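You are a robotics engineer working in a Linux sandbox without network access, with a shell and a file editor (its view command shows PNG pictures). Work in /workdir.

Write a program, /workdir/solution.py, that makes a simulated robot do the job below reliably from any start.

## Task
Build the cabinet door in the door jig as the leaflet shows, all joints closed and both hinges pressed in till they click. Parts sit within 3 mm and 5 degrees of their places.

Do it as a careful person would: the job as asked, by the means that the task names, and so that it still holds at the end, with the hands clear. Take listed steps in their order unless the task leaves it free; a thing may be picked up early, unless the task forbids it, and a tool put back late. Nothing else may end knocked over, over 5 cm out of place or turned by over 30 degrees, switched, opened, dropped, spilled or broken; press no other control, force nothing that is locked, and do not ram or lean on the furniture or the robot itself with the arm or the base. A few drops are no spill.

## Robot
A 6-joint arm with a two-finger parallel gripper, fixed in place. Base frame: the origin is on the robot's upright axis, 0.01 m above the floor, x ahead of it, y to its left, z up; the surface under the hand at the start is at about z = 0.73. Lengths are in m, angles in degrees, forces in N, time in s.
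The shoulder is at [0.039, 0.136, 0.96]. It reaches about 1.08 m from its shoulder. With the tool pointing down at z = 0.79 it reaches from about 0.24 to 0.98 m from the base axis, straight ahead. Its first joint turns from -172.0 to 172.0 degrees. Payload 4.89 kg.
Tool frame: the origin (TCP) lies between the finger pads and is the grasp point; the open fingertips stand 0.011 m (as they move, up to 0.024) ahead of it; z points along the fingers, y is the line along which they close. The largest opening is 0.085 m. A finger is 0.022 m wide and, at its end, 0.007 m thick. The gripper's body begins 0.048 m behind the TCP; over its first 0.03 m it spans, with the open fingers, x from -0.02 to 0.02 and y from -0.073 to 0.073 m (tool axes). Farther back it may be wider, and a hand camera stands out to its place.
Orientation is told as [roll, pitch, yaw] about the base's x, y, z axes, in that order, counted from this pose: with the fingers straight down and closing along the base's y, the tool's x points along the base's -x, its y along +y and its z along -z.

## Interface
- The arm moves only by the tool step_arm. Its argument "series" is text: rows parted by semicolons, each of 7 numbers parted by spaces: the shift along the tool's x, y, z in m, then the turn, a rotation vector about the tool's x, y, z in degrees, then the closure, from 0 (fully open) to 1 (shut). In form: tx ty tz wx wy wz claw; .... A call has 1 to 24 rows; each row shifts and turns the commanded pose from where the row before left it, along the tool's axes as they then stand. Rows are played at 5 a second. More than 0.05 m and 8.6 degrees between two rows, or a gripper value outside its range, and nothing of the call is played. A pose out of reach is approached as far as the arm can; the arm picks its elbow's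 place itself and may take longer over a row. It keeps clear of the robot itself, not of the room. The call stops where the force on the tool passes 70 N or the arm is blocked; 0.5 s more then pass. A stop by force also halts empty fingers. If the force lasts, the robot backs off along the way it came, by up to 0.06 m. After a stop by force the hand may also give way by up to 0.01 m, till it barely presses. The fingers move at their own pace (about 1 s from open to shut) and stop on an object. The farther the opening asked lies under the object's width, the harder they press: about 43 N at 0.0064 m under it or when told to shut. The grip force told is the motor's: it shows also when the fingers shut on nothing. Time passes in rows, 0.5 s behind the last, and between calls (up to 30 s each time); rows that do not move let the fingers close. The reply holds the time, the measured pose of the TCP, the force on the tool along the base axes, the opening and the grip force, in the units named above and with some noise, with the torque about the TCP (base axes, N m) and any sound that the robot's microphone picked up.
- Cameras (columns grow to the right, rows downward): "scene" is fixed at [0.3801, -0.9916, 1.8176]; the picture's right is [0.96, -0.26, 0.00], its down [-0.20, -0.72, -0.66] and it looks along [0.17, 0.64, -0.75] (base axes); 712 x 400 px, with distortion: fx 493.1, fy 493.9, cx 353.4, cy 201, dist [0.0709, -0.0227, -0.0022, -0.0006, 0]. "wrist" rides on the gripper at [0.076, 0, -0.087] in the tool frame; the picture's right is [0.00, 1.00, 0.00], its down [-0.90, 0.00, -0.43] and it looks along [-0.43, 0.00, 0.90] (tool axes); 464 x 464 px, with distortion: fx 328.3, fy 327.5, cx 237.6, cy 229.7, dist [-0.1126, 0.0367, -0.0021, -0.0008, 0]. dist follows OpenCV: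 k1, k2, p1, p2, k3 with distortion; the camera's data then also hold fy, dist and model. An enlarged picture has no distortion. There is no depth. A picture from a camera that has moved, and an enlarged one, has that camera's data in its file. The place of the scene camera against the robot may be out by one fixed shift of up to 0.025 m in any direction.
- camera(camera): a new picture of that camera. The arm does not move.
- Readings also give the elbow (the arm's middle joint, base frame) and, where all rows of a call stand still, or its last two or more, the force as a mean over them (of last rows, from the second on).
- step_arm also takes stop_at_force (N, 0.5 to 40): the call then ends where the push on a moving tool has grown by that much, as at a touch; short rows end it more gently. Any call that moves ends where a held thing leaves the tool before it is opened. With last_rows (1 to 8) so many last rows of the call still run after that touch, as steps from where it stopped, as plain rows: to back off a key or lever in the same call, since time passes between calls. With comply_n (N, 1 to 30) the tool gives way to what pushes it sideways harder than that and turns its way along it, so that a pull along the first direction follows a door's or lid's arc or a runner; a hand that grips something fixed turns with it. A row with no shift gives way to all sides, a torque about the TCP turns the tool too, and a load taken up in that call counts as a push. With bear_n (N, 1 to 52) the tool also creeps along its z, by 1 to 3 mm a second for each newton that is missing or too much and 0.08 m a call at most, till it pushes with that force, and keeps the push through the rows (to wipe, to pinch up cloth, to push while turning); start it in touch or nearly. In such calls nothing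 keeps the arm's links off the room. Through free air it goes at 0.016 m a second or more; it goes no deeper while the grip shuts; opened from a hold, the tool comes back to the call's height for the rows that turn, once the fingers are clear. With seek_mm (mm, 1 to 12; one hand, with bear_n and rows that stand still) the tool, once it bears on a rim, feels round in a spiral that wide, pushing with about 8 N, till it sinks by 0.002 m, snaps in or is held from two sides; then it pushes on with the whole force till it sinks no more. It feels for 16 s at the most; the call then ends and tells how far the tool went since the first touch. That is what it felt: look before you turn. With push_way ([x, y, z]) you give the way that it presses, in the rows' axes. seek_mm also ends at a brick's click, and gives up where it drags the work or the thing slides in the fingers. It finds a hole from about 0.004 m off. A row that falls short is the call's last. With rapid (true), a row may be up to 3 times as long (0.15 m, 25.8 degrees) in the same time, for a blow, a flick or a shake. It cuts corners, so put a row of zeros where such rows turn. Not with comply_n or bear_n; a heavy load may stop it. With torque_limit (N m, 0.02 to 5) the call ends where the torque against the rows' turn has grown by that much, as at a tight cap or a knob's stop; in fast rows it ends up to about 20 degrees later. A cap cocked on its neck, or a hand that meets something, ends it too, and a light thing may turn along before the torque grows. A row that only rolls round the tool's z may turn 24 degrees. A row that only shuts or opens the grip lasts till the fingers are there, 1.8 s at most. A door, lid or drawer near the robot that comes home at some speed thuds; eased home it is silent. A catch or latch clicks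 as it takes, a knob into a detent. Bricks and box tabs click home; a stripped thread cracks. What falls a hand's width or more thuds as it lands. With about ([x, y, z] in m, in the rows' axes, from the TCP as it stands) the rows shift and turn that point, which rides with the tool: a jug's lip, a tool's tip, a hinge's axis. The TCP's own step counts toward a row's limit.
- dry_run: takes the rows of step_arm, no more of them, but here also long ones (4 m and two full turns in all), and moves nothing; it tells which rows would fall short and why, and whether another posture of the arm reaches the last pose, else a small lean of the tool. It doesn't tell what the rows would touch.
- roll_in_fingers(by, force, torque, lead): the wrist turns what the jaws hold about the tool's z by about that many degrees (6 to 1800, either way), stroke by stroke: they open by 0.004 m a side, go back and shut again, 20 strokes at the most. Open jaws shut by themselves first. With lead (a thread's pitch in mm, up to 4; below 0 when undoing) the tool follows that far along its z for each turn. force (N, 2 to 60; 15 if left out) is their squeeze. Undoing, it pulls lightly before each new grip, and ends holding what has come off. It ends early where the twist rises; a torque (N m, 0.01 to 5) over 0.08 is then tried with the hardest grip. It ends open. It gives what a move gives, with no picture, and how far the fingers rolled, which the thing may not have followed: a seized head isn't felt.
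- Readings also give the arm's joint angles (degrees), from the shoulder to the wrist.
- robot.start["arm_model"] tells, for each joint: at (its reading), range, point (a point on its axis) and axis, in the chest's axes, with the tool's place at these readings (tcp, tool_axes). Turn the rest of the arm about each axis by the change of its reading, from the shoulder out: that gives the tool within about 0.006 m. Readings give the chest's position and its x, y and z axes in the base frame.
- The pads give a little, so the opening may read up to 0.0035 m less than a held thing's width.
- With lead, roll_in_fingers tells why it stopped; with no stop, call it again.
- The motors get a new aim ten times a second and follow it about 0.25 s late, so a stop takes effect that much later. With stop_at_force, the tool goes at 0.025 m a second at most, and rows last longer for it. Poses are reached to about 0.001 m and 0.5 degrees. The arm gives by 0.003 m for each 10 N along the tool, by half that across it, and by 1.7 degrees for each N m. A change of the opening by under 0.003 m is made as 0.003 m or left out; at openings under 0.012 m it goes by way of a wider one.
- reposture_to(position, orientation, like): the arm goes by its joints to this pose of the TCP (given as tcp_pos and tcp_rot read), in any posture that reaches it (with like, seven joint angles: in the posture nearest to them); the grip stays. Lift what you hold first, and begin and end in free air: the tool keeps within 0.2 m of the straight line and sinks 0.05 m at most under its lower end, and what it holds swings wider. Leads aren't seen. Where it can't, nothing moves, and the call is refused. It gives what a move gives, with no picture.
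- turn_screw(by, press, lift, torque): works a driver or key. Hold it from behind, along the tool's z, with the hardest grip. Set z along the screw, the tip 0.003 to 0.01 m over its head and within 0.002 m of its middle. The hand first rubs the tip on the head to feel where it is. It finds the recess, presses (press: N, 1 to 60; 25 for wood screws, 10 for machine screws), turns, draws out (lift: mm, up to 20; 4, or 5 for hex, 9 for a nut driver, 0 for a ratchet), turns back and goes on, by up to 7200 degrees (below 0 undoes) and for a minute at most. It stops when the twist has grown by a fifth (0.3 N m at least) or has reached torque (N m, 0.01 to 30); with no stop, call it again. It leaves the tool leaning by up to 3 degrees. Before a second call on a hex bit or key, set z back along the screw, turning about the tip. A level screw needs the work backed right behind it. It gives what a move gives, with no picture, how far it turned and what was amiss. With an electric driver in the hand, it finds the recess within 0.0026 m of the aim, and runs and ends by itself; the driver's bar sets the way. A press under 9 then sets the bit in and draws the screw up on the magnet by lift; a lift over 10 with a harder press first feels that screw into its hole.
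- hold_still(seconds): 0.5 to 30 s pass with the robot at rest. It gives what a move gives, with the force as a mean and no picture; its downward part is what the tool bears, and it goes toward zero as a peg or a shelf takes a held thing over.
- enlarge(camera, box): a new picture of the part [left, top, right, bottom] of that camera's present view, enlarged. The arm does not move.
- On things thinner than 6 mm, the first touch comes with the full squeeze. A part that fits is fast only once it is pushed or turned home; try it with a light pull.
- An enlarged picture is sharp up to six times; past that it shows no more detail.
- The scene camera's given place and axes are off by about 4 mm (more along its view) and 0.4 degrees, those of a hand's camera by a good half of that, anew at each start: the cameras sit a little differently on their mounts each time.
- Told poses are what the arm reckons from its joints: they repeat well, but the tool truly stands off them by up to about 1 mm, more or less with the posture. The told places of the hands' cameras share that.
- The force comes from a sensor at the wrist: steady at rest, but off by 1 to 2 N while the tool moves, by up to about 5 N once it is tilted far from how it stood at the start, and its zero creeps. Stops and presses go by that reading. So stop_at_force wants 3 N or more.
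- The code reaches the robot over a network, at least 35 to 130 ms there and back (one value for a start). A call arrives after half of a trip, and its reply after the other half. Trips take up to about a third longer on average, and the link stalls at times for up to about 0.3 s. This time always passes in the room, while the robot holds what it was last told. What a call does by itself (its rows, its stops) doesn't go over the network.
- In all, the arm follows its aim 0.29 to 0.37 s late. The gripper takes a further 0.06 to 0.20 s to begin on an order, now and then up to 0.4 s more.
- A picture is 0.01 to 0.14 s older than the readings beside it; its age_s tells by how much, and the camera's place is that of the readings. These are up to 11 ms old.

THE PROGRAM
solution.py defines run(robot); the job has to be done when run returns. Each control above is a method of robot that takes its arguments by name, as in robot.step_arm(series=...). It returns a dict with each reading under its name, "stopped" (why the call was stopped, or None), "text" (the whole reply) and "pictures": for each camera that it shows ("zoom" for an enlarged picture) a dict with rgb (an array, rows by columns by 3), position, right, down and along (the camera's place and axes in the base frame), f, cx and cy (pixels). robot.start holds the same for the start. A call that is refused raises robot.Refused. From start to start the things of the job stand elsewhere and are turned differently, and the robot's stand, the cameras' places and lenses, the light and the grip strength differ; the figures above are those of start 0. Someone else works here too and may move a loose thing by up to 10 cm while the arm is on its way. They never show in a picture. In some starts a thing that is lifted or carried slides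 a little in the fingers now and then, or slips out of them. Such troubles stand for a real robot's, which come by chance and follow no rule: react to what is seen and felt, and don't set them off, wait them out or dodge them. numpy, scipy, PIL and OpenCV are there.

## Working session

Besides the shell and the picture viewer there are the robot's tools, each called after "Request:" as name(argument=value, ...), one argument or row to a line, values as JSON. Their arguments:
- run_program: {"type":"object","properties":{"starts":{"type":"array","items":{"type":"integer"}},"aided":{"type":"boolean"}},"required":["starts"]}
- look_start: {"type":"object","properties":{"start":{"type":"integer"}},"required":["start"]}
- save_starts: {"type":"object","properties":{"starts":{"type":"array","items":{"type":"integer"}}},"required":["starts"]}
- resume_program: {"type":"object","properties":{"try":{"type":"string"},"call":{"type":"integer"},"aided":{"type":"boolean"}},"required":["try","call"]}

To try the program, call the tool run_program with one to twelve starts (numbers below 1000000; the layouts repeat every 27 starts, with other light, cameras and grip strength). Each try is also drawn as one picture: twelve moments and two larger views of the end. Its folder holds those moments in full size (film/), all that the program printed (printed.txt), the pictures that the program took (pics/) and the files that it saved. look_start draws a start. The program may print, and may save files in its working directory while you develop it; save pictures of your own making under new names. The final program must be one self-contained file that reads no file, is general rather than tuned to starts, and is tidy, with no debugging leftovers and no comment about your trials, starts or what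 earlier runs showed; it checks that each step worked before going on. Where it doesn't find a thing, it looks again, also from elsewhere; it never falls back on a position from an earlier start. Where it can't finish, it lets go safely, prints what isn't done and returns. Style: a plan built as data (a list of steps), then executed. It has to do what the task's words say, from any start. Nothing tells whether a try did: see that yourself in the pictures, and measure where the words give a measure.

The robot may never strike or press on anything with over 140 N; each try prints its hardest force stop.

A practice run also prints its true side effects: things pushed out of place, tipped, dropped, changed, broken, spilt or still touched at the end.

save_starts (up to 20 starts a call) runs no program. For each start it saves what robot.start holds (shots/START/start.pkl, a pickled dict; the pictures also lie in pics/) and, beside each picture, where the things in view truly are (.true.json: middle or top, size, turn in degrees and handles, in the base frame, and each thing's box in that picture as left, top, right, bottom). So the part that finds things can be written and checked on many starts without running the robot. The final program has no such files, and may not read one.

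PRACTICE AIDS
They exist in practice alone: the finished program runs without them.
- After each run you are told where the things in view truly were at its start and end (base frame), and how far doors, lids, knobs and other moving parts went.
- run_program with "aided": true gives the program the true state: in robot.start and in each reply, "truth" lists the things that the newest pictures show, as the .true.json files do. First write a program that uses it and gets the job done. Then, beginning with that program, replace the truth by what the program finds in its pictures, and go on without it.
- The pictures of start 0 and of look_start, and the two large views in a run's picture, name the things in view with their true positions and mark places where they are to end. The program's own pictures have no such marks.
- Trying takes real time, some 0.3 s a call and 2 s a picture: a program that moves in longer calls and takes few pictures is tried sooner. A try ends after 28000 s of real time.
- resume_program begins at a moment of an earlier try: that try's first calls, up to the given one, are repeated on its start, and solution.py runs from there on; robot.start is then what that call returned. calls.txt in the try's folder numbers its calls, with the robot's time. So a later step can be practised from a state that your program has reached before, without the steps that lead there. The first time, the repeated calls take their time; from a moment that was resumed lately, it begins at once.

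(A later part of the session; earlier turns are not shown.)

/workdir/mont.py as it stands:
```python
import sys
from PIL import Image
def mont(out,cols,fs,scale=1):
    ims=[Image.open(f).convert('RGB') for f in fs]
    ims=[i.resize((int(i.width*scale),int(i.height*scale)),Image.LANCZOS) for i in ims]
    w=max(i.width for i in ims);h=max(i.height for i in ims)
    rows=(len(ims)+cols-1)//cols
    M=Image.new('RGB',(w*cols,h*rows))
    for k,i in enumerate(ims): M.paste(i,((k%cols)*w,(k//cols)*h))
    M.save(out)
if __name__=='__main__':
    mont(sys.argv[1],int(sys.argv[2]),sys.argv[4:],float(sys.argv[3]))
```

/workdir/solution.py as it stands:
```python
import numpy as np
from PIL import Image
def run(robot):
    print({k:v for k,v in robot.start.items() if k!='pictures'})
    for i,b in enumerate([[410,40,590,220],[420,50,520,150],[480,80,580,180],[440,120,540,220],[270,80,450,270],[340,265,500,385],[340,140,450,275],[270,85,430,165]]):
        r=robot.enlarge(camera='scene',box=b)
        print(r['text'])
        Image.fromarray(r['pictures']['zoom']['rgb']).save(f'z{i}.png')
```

View /workdir/t/a.png

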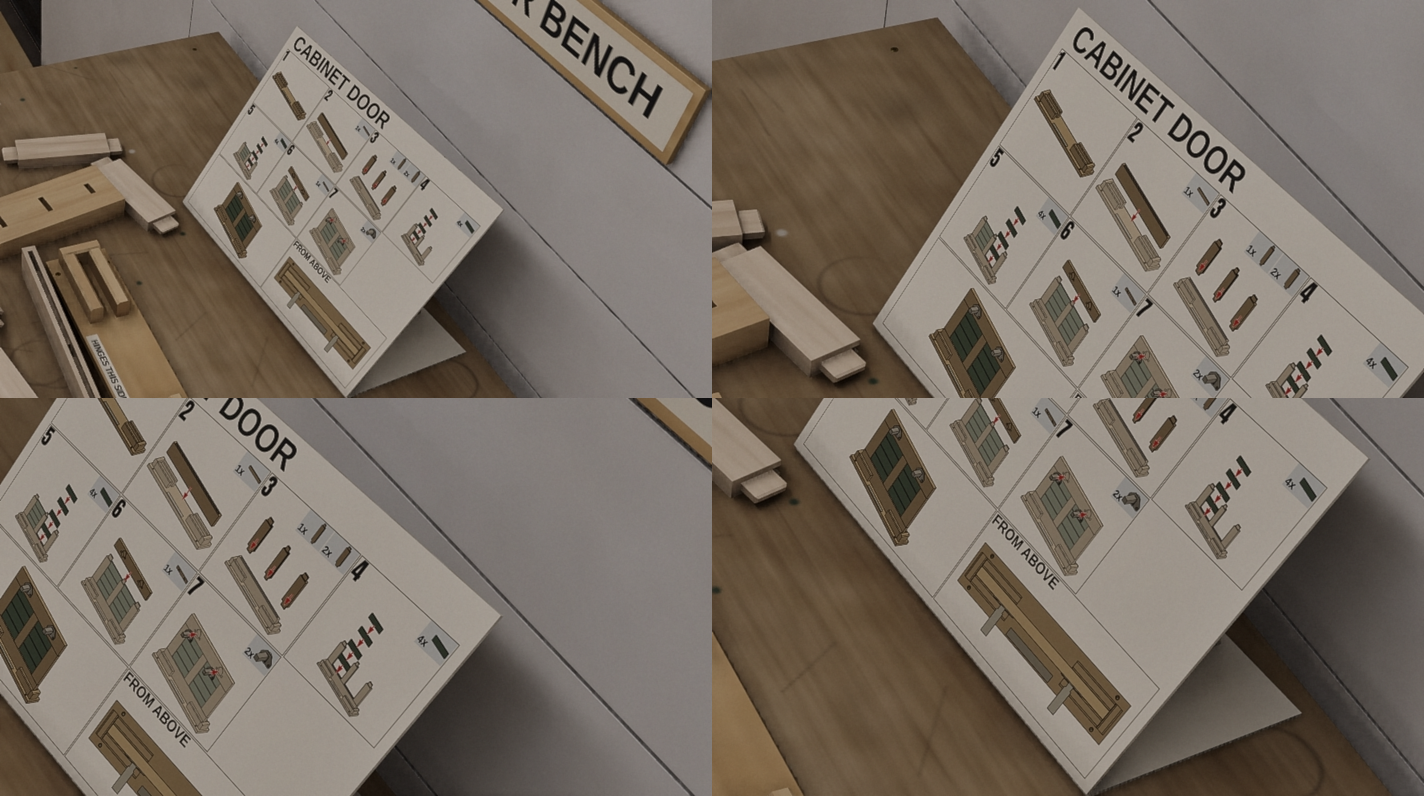

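View /workdir/t/b.png

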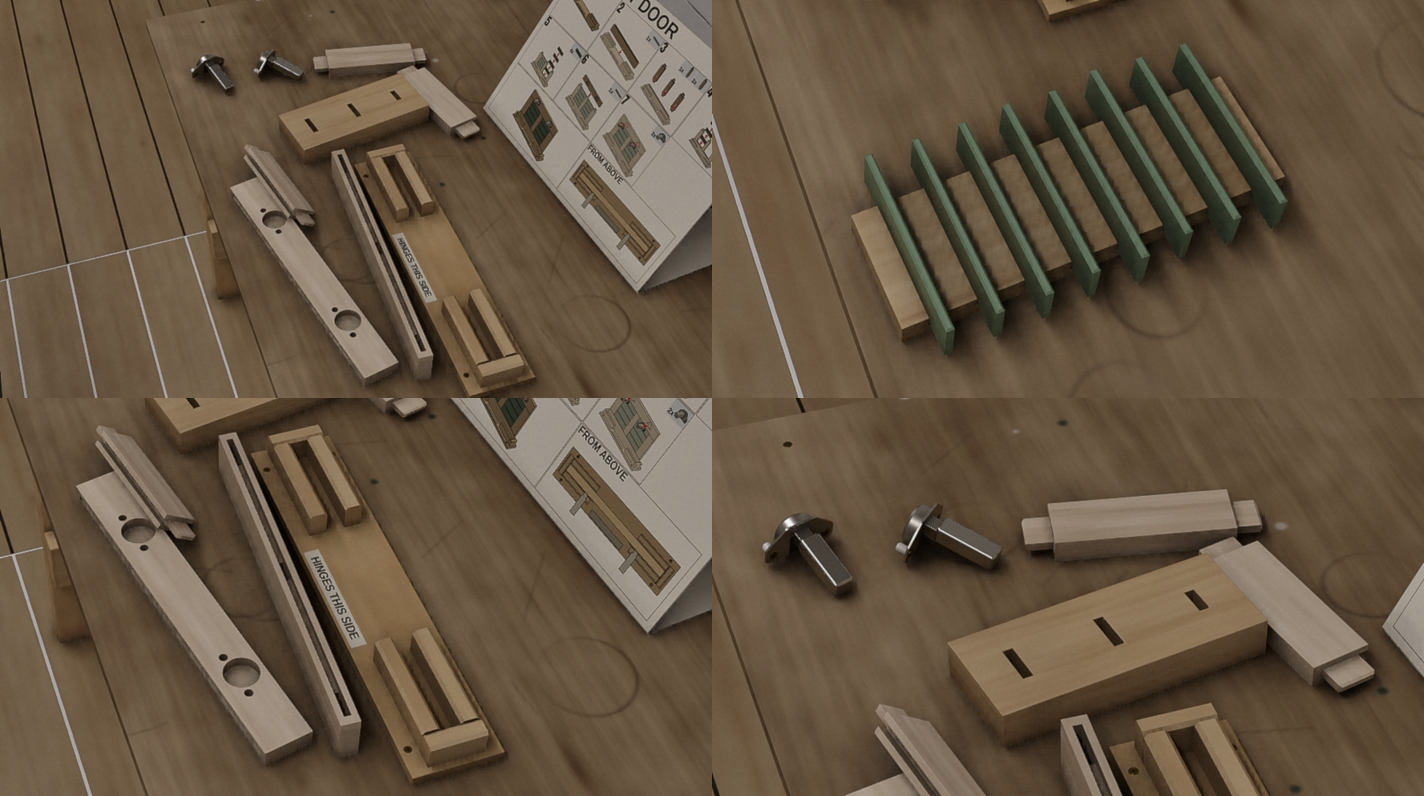

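View /workdir/t/c.png

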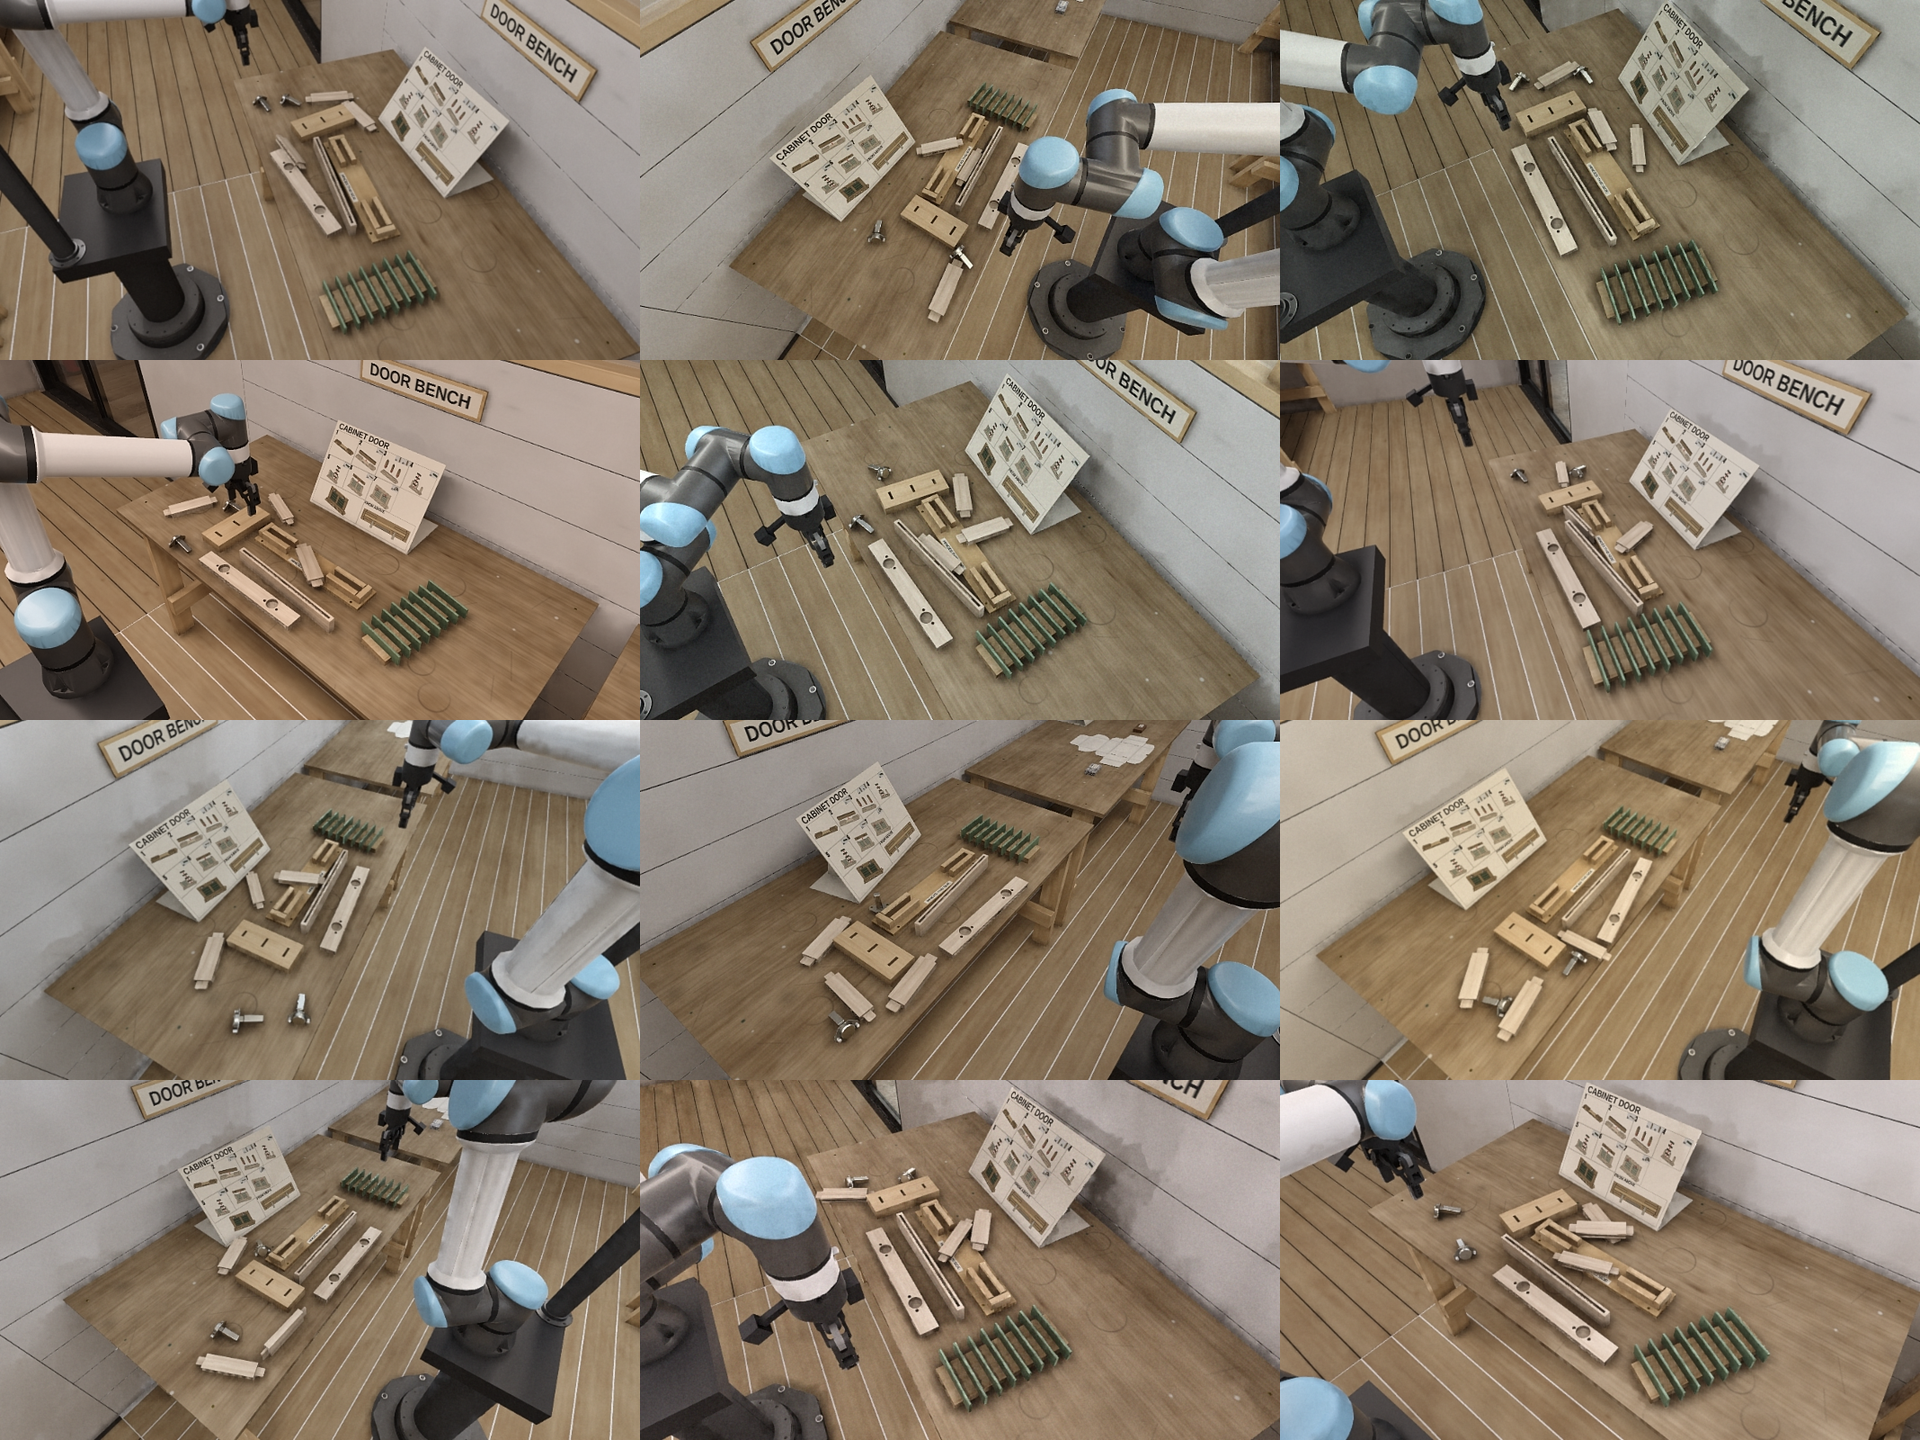

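```bash
cd /workdir; pip list 2>/dev/null | head -40; which gcc g++ cc; free -g; python3 - <<'E'
import json,pickle
for s in range(12):
    d=pickle.load(open(f'shots/{s}/start.pkl','rb'))
    t=json.load(open(f'shots/{s}/pics/000_scene.true.json'))['things']
    print(s,d['tcp_pos'],d['tcp_rot'],d['chest position'],d['joint angles'],d['pictures']['scene']['position'],d['pictures']['wrist']['f'],d['pictures']['wrist']['rgb'].shape)
    sl=[x for x in t if x['name']=='door slat']
    for x in t:
        if x['name']!='door slat' or x is sl[0]: print('    ',x['name'],x['centre'],x['size'],x['yaw'],x['tilt'],x['foot_top_z'])
print(d['pictures']['wrist'].keys())
E
```

```text
               total        used        free      shared  buff/cache   available
Mem:               3           0           3           0           0           3
Swap:              0           0           0
0 [0.4791, 0.199, 1.0845] [0.0, -0.1, 0.0] [-0.0001, 0.0001, 0.96] [8.6, -6.0, 0.0, 104.2, 98.3, 90.0, 8.6] [ 0.3801 -0.9916  1.8176] 328.3 (464, 464, 3)
     plain stile [0.677, -0.087, 0.755] [0.39, 0.019, 0.05] -90.0 0 [0.73, 0.78]
     end rail [0.8, 0.35, 0.74] [0.05, 0.019, 0.188] 81.0 90 [0.73, 0.749]
     end rail [0.872, 0.219, 0.74] [0.05, 0.019, 0.188] 16.0 90 [0.73, 0.749]
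     center rail [0.581, 0.094, 0.75] [0.04, 0.019, 0.188] -166.0 90 [0.73, 0.77]
     door slat [0.554, -0.495, 0.76] [0.139, 0.006, 0.04] -84.0 0 [0.74, 0.78]
     hinge stile [0.582, -0.076, 0.74] [0.39, 0.05, 0.019] -76.0 0 [0.73, 0.749]
     cup hinge [0.544, 0.377, 0.74] [0.062, 0.036, 0.075] 21.0 106 [0.712, 0.769]
     cup hinge [0.65, 0.367, 0.74] [0.062, 0.036, 0.075] 50.0 106 [0.712, 0.769]
     rail block [0.731, 0.209, 0.746] [0.09, 0.22, 0.032] -78.0 0 [0.73, 0.762]
1 [0.3998, 0.2481, 1.052] [0.0, 0.0, 0.0] [-0.0, 0.0, 0.96] [17.6, -11.5, 0.0, 113.6, 102.2, 90.0, 17.5] [0.3809 0.5313 1.6818] 328.3 (464, 464, 3)
     plain stile [0.644, -0.046, 0.755] [0.39, 0.019, 0.05] -84.0 0 [0.73, 0.78]
     end rail [0.513, 0.39, 0.74] [0.05, 0.019, 0.188] 9.0 90 [0.73, 0.749]
     end rail [0.832, -0.045, 0.748] [0.05, 0.019, 0.188] 133.0 95 [0.728, 0.768]
     center rail [0.684, -0.032, 0.74] [0.04, 0.019, 0.188] -175.0 90 [0.73, 0.749]
     door slat [0.595, -0.364, 0.76] [0.139, 0.006, 0.04] -90.0 0 [0.74, 0.78]
     hinge stile [0.531, -0.039, 0.74] [0.39, 0.05, 0.019] -85.0 0 [0.73, 0.749]
     cup hinge [0.517, 0.285, 0.74] [0.062, 0.036, 0.075] -105.0 106 [0.712, 0.768]
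     cup hinge [0.811, 0.358, 0.74] [0.062, 0.036, 0.075] 32.0 106 [0.712, 0.768]
     rail block [0.668, 0.23, 0.746] [0.09, 0.22, 0.032] -90.0 0 [0.73, 0.762]
2 [0.5421, -0.1029, 1.0242] [0.0, 0.1, 0.1] [0.0001, -0.0001, 0.9599] [-27.8, 0.2, 0.0, 107.5, 107.5, 90.0, -27.9] [ 0.4374 -0.7147  1.6758] 328.3 (464, 464, 3)
     plain stile [0.671, -0.252, 0.758] [0.39, 0.019, 0.05] -94.0 0 [0.733, 0.783]
     end rail [0.858, 0.201, 0.742] [0.05, 0.019, 0.188] 96.0 90 [0.733, 0.752]
     end rail [0.853, -0.096, 0.749] [0.05, 0.019, 0.188] 167.0 92 [0.732, 0.767]
     center rail [0.911, -0.219, 0.742] [0.04, 0.019, 0.188] -32.0 90 [0.733, 0.752]
     door slat [0.57, -0.558, 0.762] [0.139, 0.006, 0.04] -105.0 0 [0.743, 0.782]
     hinge stile [0.568, -0.205, 0.742] [0.39, 0.05, 0.019] -97.0 0 [0.733, 0.752]
     cup hinge [0.719, 0.245, 0.743] [0.062, 0.036, 0.075] -66.0 106 [0.714, 0.771]
     cup hinge [0.939, 0.139, 0.743] [0.062, 0.036, 0.075] 2.0 106 [0.714, 0.771]
     rail block [0.747, 0.051, 0.749] [0.09, 0.22, 0.032] -95.0 0 [0.733, 0.765]
3 [0.5792, 0.0333, 1.0148] [0.0, 0.0, 0.0] [0.0, -0.0, 0.9601] [-11.3, 4.2, 0.0, 104.7, 109.0, 90.0, -11.3] [ 0.0383 -0.8624  1.8093] 328.3 (464, 464, 3)
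     plain stile [0.599, -0.103, 0.774] [0.39, 0.019, 0.05] -87.0 0 [0.749, 0.799]
     end rail [0.719, -0.079, 0.771] [0.05, 0.019, 0.188] 155.0 90 [0.761, 0.78]
     end rail [0.606, 0.428, 0.759] [0.05, 0.019, 0.188] 74.0 90 [0.749, 0.768]
     center rail [0.837, 0.208, 0.759] [0.04, 0.019, 0.188] 163.0 90 [0.749, 0.768]
     door slat [0.662, -0.424, 0.779] [0.139, 0.006, 0.04] -95.0 0 [0.759, 0.799]
     hinge stile [0.525, -0.02, 0.759] [0.39, 0.05, 0.019] -84.0 0 [0.749, 0.768]
     cup hinge [0.479, 0.267, 0.759] [0.062, 0.036, 0.075] 7.0 106 [0.731, 0.787]
     cup hinge [0.716, 0.313, 0.759] [0.062, 0.036, 0.075] 16.0 106 [0.731, 0.787]
     rail block [0.66, 0.221, 0.765] [0.09, 0.22, 0.032] -85.0 0 [0.749, 0.781]
4 [0.4199, -0.2152, 1.0951] [-0.1, 0.1, 0.0] [-0.0002, 0.0, 0.9598] [-49.4, -12.6, 0.0, 108.1, 95.5, 90.2, -49.4] [ 0.3567 -0.8638  1.9129] 328.3 (464, 464, 3)
     plain stile [0.705, -0.205, 0.76] [0.39, 0.019, 0.05] -84.0 0 [0.735, 0.785]
     end rail [0.927, -0.008, 0.745] [0.05, 0.019, 0.188] 152.0 90 [0.735, 0.754]
     end rail [0.9, -0.173, 0.752] [0.05, 0.019, 0.188] 83.0 96 [0.733, 0.771]
     center rail [0.741, -0.169, 0.752] [0.04, 0.019, 0.188] 9.0 87 [0.734, 0.77]
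     door slat [0.682, -0.513, 0.765] [0.139, 0.006, 0.04] -88.0 0 [0.745, 0.785]
     hinge stile [0.598, -0.22, 0.745] [0.39, 0.05, 0.019] 90.0 0 [0.735, 0.754]
     cup hinge [0.747, 0.24, 0.745] [0.062, 0.036, 0.075] -159.0 106 [0.717, 0.773]
     cup hinge [0.599, 0.056, 0.745] [0.062, 0.036, 0.075] 20.0 106 [0.717, 0.773]
5 [0.4907, 0.1136, 1.0863] [0.1, 0.0, 0.0] [0.0001, -0.0, 0.9602] [-2.8, -8.6, 0.0, 106.2, 97.6, 89.9, -2.8] [ 0.498  -0.7586  1.4932] 328.3 (464, 464, 3)
     plain stile [0.747, -0.165, 0.759] [0.39, 0.019, 0.05] 100.0 0 [0.734, 0.784]
     end rail [0.903, -0.098, 0.752] [0.05, 0.019, 0.188] -62.0 84 [0.732, 0.772]
     end rail [0.752, 0.027, 0.759] [0.05, 0.019, 0.188] -169.0 90 [0.734, 0.784]
     center rail [0.805, 0.351, 0.743] [0.04, 0.019, 0.188] -13.0 90 [0.734, 0.753]
     door slat [0.624, -0.439, 0.764] [0.139, 0.006, 0.04] -93.0 0 [0.744, 0.783]
     hinge stile [0.642, -0.148, 0.743] [0.39, 0.05, 0.019] -88.0 0 [0.734, 0.753]
     cup hinge [0.879, 0.341, 0.744] [0.062, 0.036, 0.075] 127.0 106 [0.716, 0.772]
     cup hinge [0.646, 0.392, 0.744] [0.062, 0.036, 0.075] 16.0 106 [0.716, 0.772]
6 [0.4668, -0.3155, 1.0631] [0.1, 0.0, -0.1] [-0.0001, 0.0001, 0.96] [-52.9, 1.8, 0.0, 99.9, 101.6, 90.0, -52.8] [0.4355 0.4781 1.5602] 328.3 (464, 464, 3)
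     plain stile [0.671, -0.247, 0.761] [0.39, 0.019, 0.05] 88.0 0 [0.736, 0.786]
     end rail [0.901, 0.137, 0.745] [0.05, 0.019, 0.188] 18.0 90 [0.736, 0.755]
     end rail [0.783, -0.26, 0.757] [0.05, 0.019, 0.188] -78.0 90 [0.748, 0.767]
     center rail [0.914, -0.164, 0.745] [0.04, 0.019, 0.188] -141.0 90 [0.736, 0.755]
     door slat [0.576, -0.567, 0.766] [0.139, 0.006, 0.04] -101.0 0 [0.746, 0.785]
     hinge stile [0.582, -0.209, 0.745] [0.39, 0.05, 0.019] -91.0 0 [0.736, 0.755]
     cup hinge [0.591, 0.181, 0.746] [0.062, 0.036, 0.075] 16.0 106 [0.718, 0.774]
     cup hinge [0.706, 0.257, 0.746] [0.062, 0.036, 0.075] -63.0 106 [0.718, 0.774]
7 [0.2887, -0.326, 1.0775] [0.1, 0.0, 0.0] [0.0002, 0.0, 0.96] [-74.6, -15.4, 0.0, 112.7, 97.2, 90.0, -74.6] [0.1955 0.5935 1.5601] 328.3 (464, 464, 3)
     plain stile [0.771, -0.08, 0.77] [0.39, 0.019, 0.05] -82.0 0 [0.745, 0.795]
     end rail [0.639, 0.235, 0.754] [0.05, 0.019, 0.188] 11.0 90 [0.745, 0.764]
     end rail [0.921, 0.294, 0.754] [0.05, 0.019, 0.188] -162.0 90 [0.745, 0.764]
     center rail [0.727, 0.367, 0.754] [0.04, 0.019, 0.188] 88.0 90 [0.745, 0.764]
     door slat [0.719, -0.424, 0.775] [0.139, 0.006, 0.04] -86.0 0 [0.755, 0.794]
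     hinge stile [0.644, -0.082, 0.754] [0.39, 0.05, 0.019] -89.0 0 [0.745, 0.764]
     cup hinge [0.681, 0.426, 0.755] [0.062, 0.036, 0.075] 88.0 106 [0.727, 0.783]
     cup hinge [0.908, 0.116, 0.783] [0.062, 0.036, 0.075] 54.0 2 [0.745, 0.821]
8 [0.2785, -0.5236, 0.9962] [0.0, 0.0, 0.1] [0.0, 0.0, 0.9601] [-81.0, 11.5, 0.0, 99.1, 110.6, 90.0, -81.1] [0.3819 0.5627 1.7008] 328.3 (464, 464, 3)
     plain stile [0.751, -0.147, 0.759] [0.39, 0.019, 0.05] -96.0 0 [0.734, 0.784]
     end rail [0.737, 0.329, 0.744] [0.05, 0.019, 0.188] 4.0 90 [0.734, 0.753]
     end rail [0.912, 0.319, 0.744] [0.05, 0.019, 0.188] 26.0 90 [0.734, 0.753]
     center rail [0.684, 0.077, 0.744] [0.04, 0.019, 0.188] 89.0 90 [0.734, 0.753]
     door slat [0.623, -0.469, 0.764] [0.139, 0.006, 0.04] -96.0 0 [0.744, 0.784]
     hinge stile [0.647, -0.16, 0.744] [0.39, 0.05, 0.019] -86.0 0 [0.734, 0.753]
     cup hinge [0.805, 0.356, 0.744] [0.062, 0.036, 0.075] 99.0 106 [0.716, 0.772]
     cup hinge [0.68, 0.151, 0.744] [0.062, 0.036, 0.075] 175.0 106 [0.716, 0.772]
9 [0.5347, -0.3622, 1.0116] [0.1, 0.0, 0.0] [-0.0002, 0.0001, 0.9601] [-50.3, 14.7, 0.0, 92.7, 107.3, 90.0, -50.3] [0.1823 0.6134 1.5475] 328.3 (464, 464, 3)
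     plain stile [0.601, -0.089, 0.756] [0.39, 0.019, 0.05] -90.0 0 [0.731, 0.781]
     end rail [0.511, 0.282, 0.756] [0.05, 0.019, 0.188] 18.0 90 [0.731, 0.781]
     end rail [0.865, 0.132, 0.74] [0.05, 0.019, 0.188] 21.0 90 [0.731, 0.75]
     center rail [0.575, 0.437, 0.74] [0.04, 0.019, 0.188] -67.0 90 [0.731, 0.75]
     door slat [0.503, -0.507, 0.76] [0.139, 0.006, 0.04] -90.0 0 [0.741, 0.78]
     hinge stile [0.5, -0.078, 0.74] [0.39, 0.05, 0.019] -91.0 0 [0.731, 0.75]
     cup hinge [0.809, 0.049, 0.741] [0.062, 0.036, 0.075] 55.0 106 [0.713, 0.769]
     cup hinge [0.654, 0.373, 0.741] [0.062, 0.036, 0.075] -81.0 106 [0.713, 0.769]
     slat block [0.629, -0.509, 0.742] [0.09, 0.3, 0.022] -90.0 0 [0.731, 0.753]
10 [0.4047, -0.3853, 1.0339] [0.0, -0.1, -0.1] [-0.0, -0.0001, 0.9598] [-63.2, 3.0, 0.0, 103.1, 106.1, 89.9, -63.2] [ 0.4057 -0.727   1.5345] 328.3 (464, 464, 3)
     plain stile [0.69, -0.111, 0.768] [0.39, 0.019, 0.05] -94.0 0 [0.743, 0.793]
     end rail [0.607, 0.299, 0.753] [0.05, 0.019, 0.188] -121.0 90 [0.743, 0.762]
     end rail [0.895, -0.076, 0.76] [0.05, 0.019, 0.188] 140.0 94 [0.742, 0.777]
     center rail [0.805, -0.079, 0.765] [0.04, 0.019, 0.188] 121.0 90 [0.755, 0.774]
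     door slat [0.577, -0.438, 0.773] [0.139, 0.006, 0.04] -94.0 0 [0.753, 0.793]
     hinge stile [0.605, -0.106, 0.753] [0.39, 0.05, 0.019] -94.0 0 [0.743, 0.762]
     cup hinge [0.667, 0.343, 0.753] [0.062, 0.036, 0.075] 88.0 106 [0.725, 0.782]
     cup hinge [0.836, 0.282, 0.753] [0.062, 0.036, 0.075] 129.0 106 [0.725, 0.782]
     slat block [0.702, -0.448, 0.754] [0.09, 0.3, 0.022] -94.0 0 [0.743, 0.765]
11 [0.4366, 0.2414, 1.0754] [0.0, -0.1, 0.1] [-0.0001, 0.0, 0.96] [15.2, -8.2, 0.0, 107.5, 99.4, 90.0, 15.2] [ 0.1303 -0.4705  1.598 ] 328.3 (464, 464, 3)
     plain stile [0.609, 0.025, 0.767] [0.39, 0.019, 0.05] -97.0 0 [0.742, 0.792]
     end rail [0.871, 0.057, 0.752] [0.05, 0.019, 0.188] 155.0 90 [0.742, 0.761]
     end rail [0.83, 0.026, 0.771] [0.05, 0.019, 0.188] -147.0 90 [0.761, 0.781]
     center rail [0.702, -0.015, 0.764] [0.04, 0.019, 0.188] -162.0 90 [0.754, 0.773]
     door slat [0.526, -0.328, 0.772] [0.139, 0.006, 0.04] -118.0 0 [0.752, 0.792]
     hinge stile [0.535, -0.035, 0.752] [0.39, 0.05, 0.019] -94.0 0 [0.742, 0.761]
     cup hinge [0.549, 0.305, 0.752] [0.062, 0.036, 0.075] 155.0 106 [0.724, 0.781]
     cup hinge [0.629, 0.462, 0.752] [0.062, 0.036, 0.075] 41.0 106 [0.724, 0.781]
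dict_keys(['position', 'right', 'down', 'along', 'f', 'cx', 'cy', 'fy', 'dist', 'model', 'age_s', 'rgb'])which: no gcc in (/usr/local/sbin:/usr/local/bin:/usr/sbin:/usr/bin:/sbin:/bin)
which: no g++ in (/usr/local/sbin:/usr/local/bin:/usr/sbin:/usr/bin:/sbin:/bin)
which: no cc in (/usr/local/sbin:/usr/local/bin:/usr/sbin:/usr/bin:/sbin:/bin)
```

```bash
cd /workdir; cat > ex_base.py <<'E'
import numpy as np, pickle, time
from PIL import Image
from scipy.spatial.transform import Rotation as Rot
R0=np.diag([-1.,1,-1])
def rpy(r): return Rot.from_euler('xyz',r,degrees=True).as_matrix()@R0
def torpy(R): return Rot.from_matrix(R@R0.T).as_euler('xyz',degrees=True)
class Arm:
    def __init__(s,robot):
        s.r=robot; s.last=robot.start; s.claw=0.; s.n=0
        s.p=np.array(s.last['tcp_pos']); s.R=rpy(s.last['tcp_rot'])
    def go(s,p,R=None,claw=None,**kw):
        p=np.array(p,float); R=s.R if R is None else R
        if claw is not None: s.claw=claw
        rv=Rot.from_matrix(s.R.T@R).as_rotvec(degrees=True)
        n=max(1,int(np.ceil(max(np.linalg.norm(p-s.p)/0.045,np.linalg.norm(rv)/8))))
        rows=[];Rc=s.R;d=(p-s.p)/n
        for i in range(n):
            rows.append(' '.join('%.5f'%v for v in [*(Rc.T@d),*(rv/n),s.claw])); Rc=Rc@Rot.from_rotvec(rv/n,degrees=True).as_matrix()
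        for i in range(0,n,24):
            s.last=s.r.step_arm(series=';'.join(rows[i:i+24]),**kw)
        s.p,s.R=p,R
        print('go',p.round(4),torpy(R).round(1),'->',s.last['tcp_pos'],s.last['tcp_rot'],s.last['stopped'],s.last['joint angles'],list(s.last.get('pictures',{})))
        return s.last
    def pic(s,name,box=None):
        r=s.r.camera(camera='wrist') if box is None else s.r.enlarge(camera='wrist',box=box)
        pc=list(r['pictures'].values())[0]
        Image.fromarray(pc['rgb']).save(name+'.png'); pickle.dump(r,open(name+'.pkl','wb'))
        return r
E
cat ex_base.py > solution.py; cat >> solution.py <<'E'
def run(robot):
    a=Arm(robot)
    t=time.time()
    r=a.go([0.80,-0.04,1.02],rpy([0,-25,0])); print(r['text'],time.time()-t)
    r=a.pic('leaf'); print(r['text'],time.time()-t)
    for i,b in enumerate([[0,0,232,232],[232,0,464,232],[0,200,232,432],[232,200,464,432],[116,116,348,348]]):
        r=a.pic(f'leaf{i}',b)
    print({k:v for k,v in r['pictures']['zoom'].items() if k!='rgb'},r['text'],time.time()-t)
    for n,(x,y,h) in dict(h1=(0.544,0.377,.18),h2=(.65,.367,.18),r1=(.8,.35,.22),cr=(.581,.094,.22),hs=(.59,-.1,.33),ps=(.71,-.08,.35),ps1=(.70,.04,.22),ps2=(.72,-.2,.22),sl=(.68,-.48,.3)).items():
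        R=rpy([0,25.5,0]); c=np.array([x,y,0.73+h]); 
        a.go(c-R@np.array([0.076,0,-0.087]),R); a.pic(n)
E
```

```text
(no output)
```

Request:
run_program(
  starts=[0],
  aided=true,
)

```text
start 0: the program ran to its end; ended at 24 s after 25 calls; force stops 0; side effects: none; picture: runs/003_start0/film.png
truly, at the start (base frame, m): plain stile middle [0.677, -0.087, 0.755], turned -90.0 degrees; end rail middle [0.8, 0.35, 0.74], turned 81.0 degrees; end rail middle [0.872, 0.219, 0.74], turned 16.0 degrees; center rail middle [0.581, 0.094, 0.75], turned -166.0 degrees; door slat middle [0.554, -0.495, 0.76], turned -84.0 degrees; door slat middle [0.59, -0.492, 0.76], turned -84.0 degrees; door slat middle [0.626, -0.489, 0.76], turned -84.0 degrees; door slat middle [0.662, -0.483, 0.76], turned -84.0 degrees; door slat middle [0.698, -0.482, 0.76], turned -84.0 degrees; door slat middle [0.733, -0.474, 0.76], turned -84.0 degrees; door slat middle [0.769, -0.473, 0.76], turned -84.0 degrees; door slat middle [0.805, -0.471, 0.76], turned -84.0 degrees; hinge stile middle [0.582, -0.076, 0.74], turned -76.0 degrees; cup hinge middle [0.544, 0.377, 0.74], turned 21.0 degrees; cup hinge middle [0.65, 0.367, 0.74], turned 50.0 degrees; rail block middle [0.731, 0.209, 0.746], turned -78.0 degrees
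truly, at the end (base frame, m): plain stile middle [0.677, -0.087, 0.755], turned -90.0 degrees; end rail middle [0.8, 0.35, 0.74], turned 81.0 degrees; end rail middle [0.872, 0.219, 0.74], turned 16.0 degrees; center rail middle [0.581, 0.094, 0.75], turned -166.0 degrees; door slat middle [0.554, -0.495, 0.76], turned -84.0 degrees; door slat middle [0.59, -0.492, 0.76], turned -84.0 degrees; door slat middle [0.626, -0.489, 0.76], turned -84.0 degrees; door slat middle [0.662, -0.483, 0.76], turned -84.0 degrees; door slat middle [0.698, -0.482, 0.76], turned -84.0 degrees; door slat middle [0.733, -0.474, 0.76], turned -84.0 degrees; door slat middle [0.769, -0.473, 0.76], turned -84.0 degrees; door slat middle [0.805, -0.471, 0.76], turned -84.0 degrees; hinge stile middle [0.582, -0.076, 0.74], turned -76.0 degrees; cup hinge middle [0.544, 0.377, 0.74], turned 21.0 degrees; cup hinge middle [0.65, 0.367, 0.74], turned 50.0 degrees; slat block middle [0.68, -0.482, 0.741], turned -84.0 degrees
go [ 0.8  -0.04  1.02] [  0. -25.   0.] -> [0.7996, -0.0402, 1.0195] [-0.1, -24.8, 0.2] None [-15.7, 23.8, 0.0, 88.7, 136.5, 83.4, -14.5] []
time: 2.8
tcp_pos: [0.7996, -0.0402, 1.0195]
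tcp_rot: [-0.1, -24.8, 0.2]
ft_force: [0.0, -0.6, 0.3]
wrist_torque: [0.08, -0.02, 0.05]
finger_gap: 0.0851
grip_force: 0.0
joint angles: [-15.7, 23.8, 0.0, 88.7, 136.5, 83.4, -14.5]
elbow: [0.2269, -0.0399, 1.349]
joints allow a turn about the tool's z of: [190.0, -160.0]
chest position: [0.0, 0.0001, 0.96]
chest axes: [[1.0, -0.0001, 0.0], [0.0001, 1.0, 0.0], [0.0, 0.0, 1.0]] 1.3441393375396729
taken 2.0436267852783203
{'position': array([ 0.6949, -0.0397,  1.066 ]), 'right': array([-0.0033,  1.    , -0.0013]), 'down': array([0.6361, 0.0031, 0.7717]), 'along': array([ 0.7717,  0.0017, -0.6361]), 'f': 637.0, 'cx': 243.1, 'cy': 226.4, 'age_s': 0.076} 1.94 times; it has an f, cx and cy of its own 4.791726350784302
go [0.5751 0.377  0.7988] [ 0.  25.5  0. ] -> [0.5745, 0.3773, 0.7988] [-0.1, 25.3, 0.1] None [20.8, 43.2, 0.0, 79.5, 98.8, 81.4, 18.8] []
go [0.6811 0.367  0.7988] [ 0.  25.5  0. ] -> [0.6807, 0.3674, 0.7988] [0.1, 25.5, 0.2] None [17.4, 54.7, 0.0, 57.3, 87.6, 82.6, 15.6] []
go [0.8311 0.35   0.8388] [ 0.  25.5  0. ] -> [0.7918, 0.3546, 0.8287] [0.1, 25.4, 0.1] None [14.5, 80.1, 0.0, 1.7, 57.1, 83.8, 13.0] []
go [0.6121 0.094  0.8388] [ 0.  25.5  0. ] -> [0.5726, 0.0986, 0.8274] [0.3, 25.2, 0.1] None [-3.4, 29.5, 0.0, 98.4, 102.7, 91.2, -3.2] []
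go [ 0.6211 -0.1     0.9488] [ 0.  25.5  0. ] -> [0.5821, -0.0956, 0.9371] [0.3, 25.2, 0.1] None [-21.0, 23.1, 0.0, 90.2, 89.4, 98.6, -19.3] []
go [ 0.7411 -0.08    0.9688] [ 0.  25.5  0. ] -> [0.7016, -0.0751, 0.9576] [0.0, 25.4, 0.1] None [-16.1, 38.0, 0.0, 63.4, 76.8, 96.8, -14.7] []
go [0.7311 0.04   0.8388] [ 0.  25.5  0. ] -> [0.6918, 0.0452, 0.8271] [0.0, 25.4, 0.1] None [-7.0, 42.7, 0.0, 75.3, 92.8, 93.0, -6.4] []
go [ 0.7511 -0.2     0.8388] [ 0.  25.5  0. ] -> [0.7113, -0.1953, 0.8267] [0.3, 25.4, 0.1] None [-24.4, 48.4, 0.0, 65.3, 90.2, 100.0, -22.4] []
go [ 0.7111 -0.48    0.9188] [ 0.  25.5  0. ] -> [0.6713, -0.4755, 0.9076] [0.2, 25.3, 0.2] None [-42.6, 58.5, 0.0, 34.9, 74.1, 106.7, -39.9] []
```

```bash
cd /workdir; R=runs/003_start0; python3 mont.py t/a.png 3 1.3 $R/leaf.png $R/leaf[0-4].png;python3 mont.py t/b.png 3 1.3 $R/{h1,h2,r1,cr,hs,ps,ps1,ps2,sl}.png
```

```text
(no output)
```

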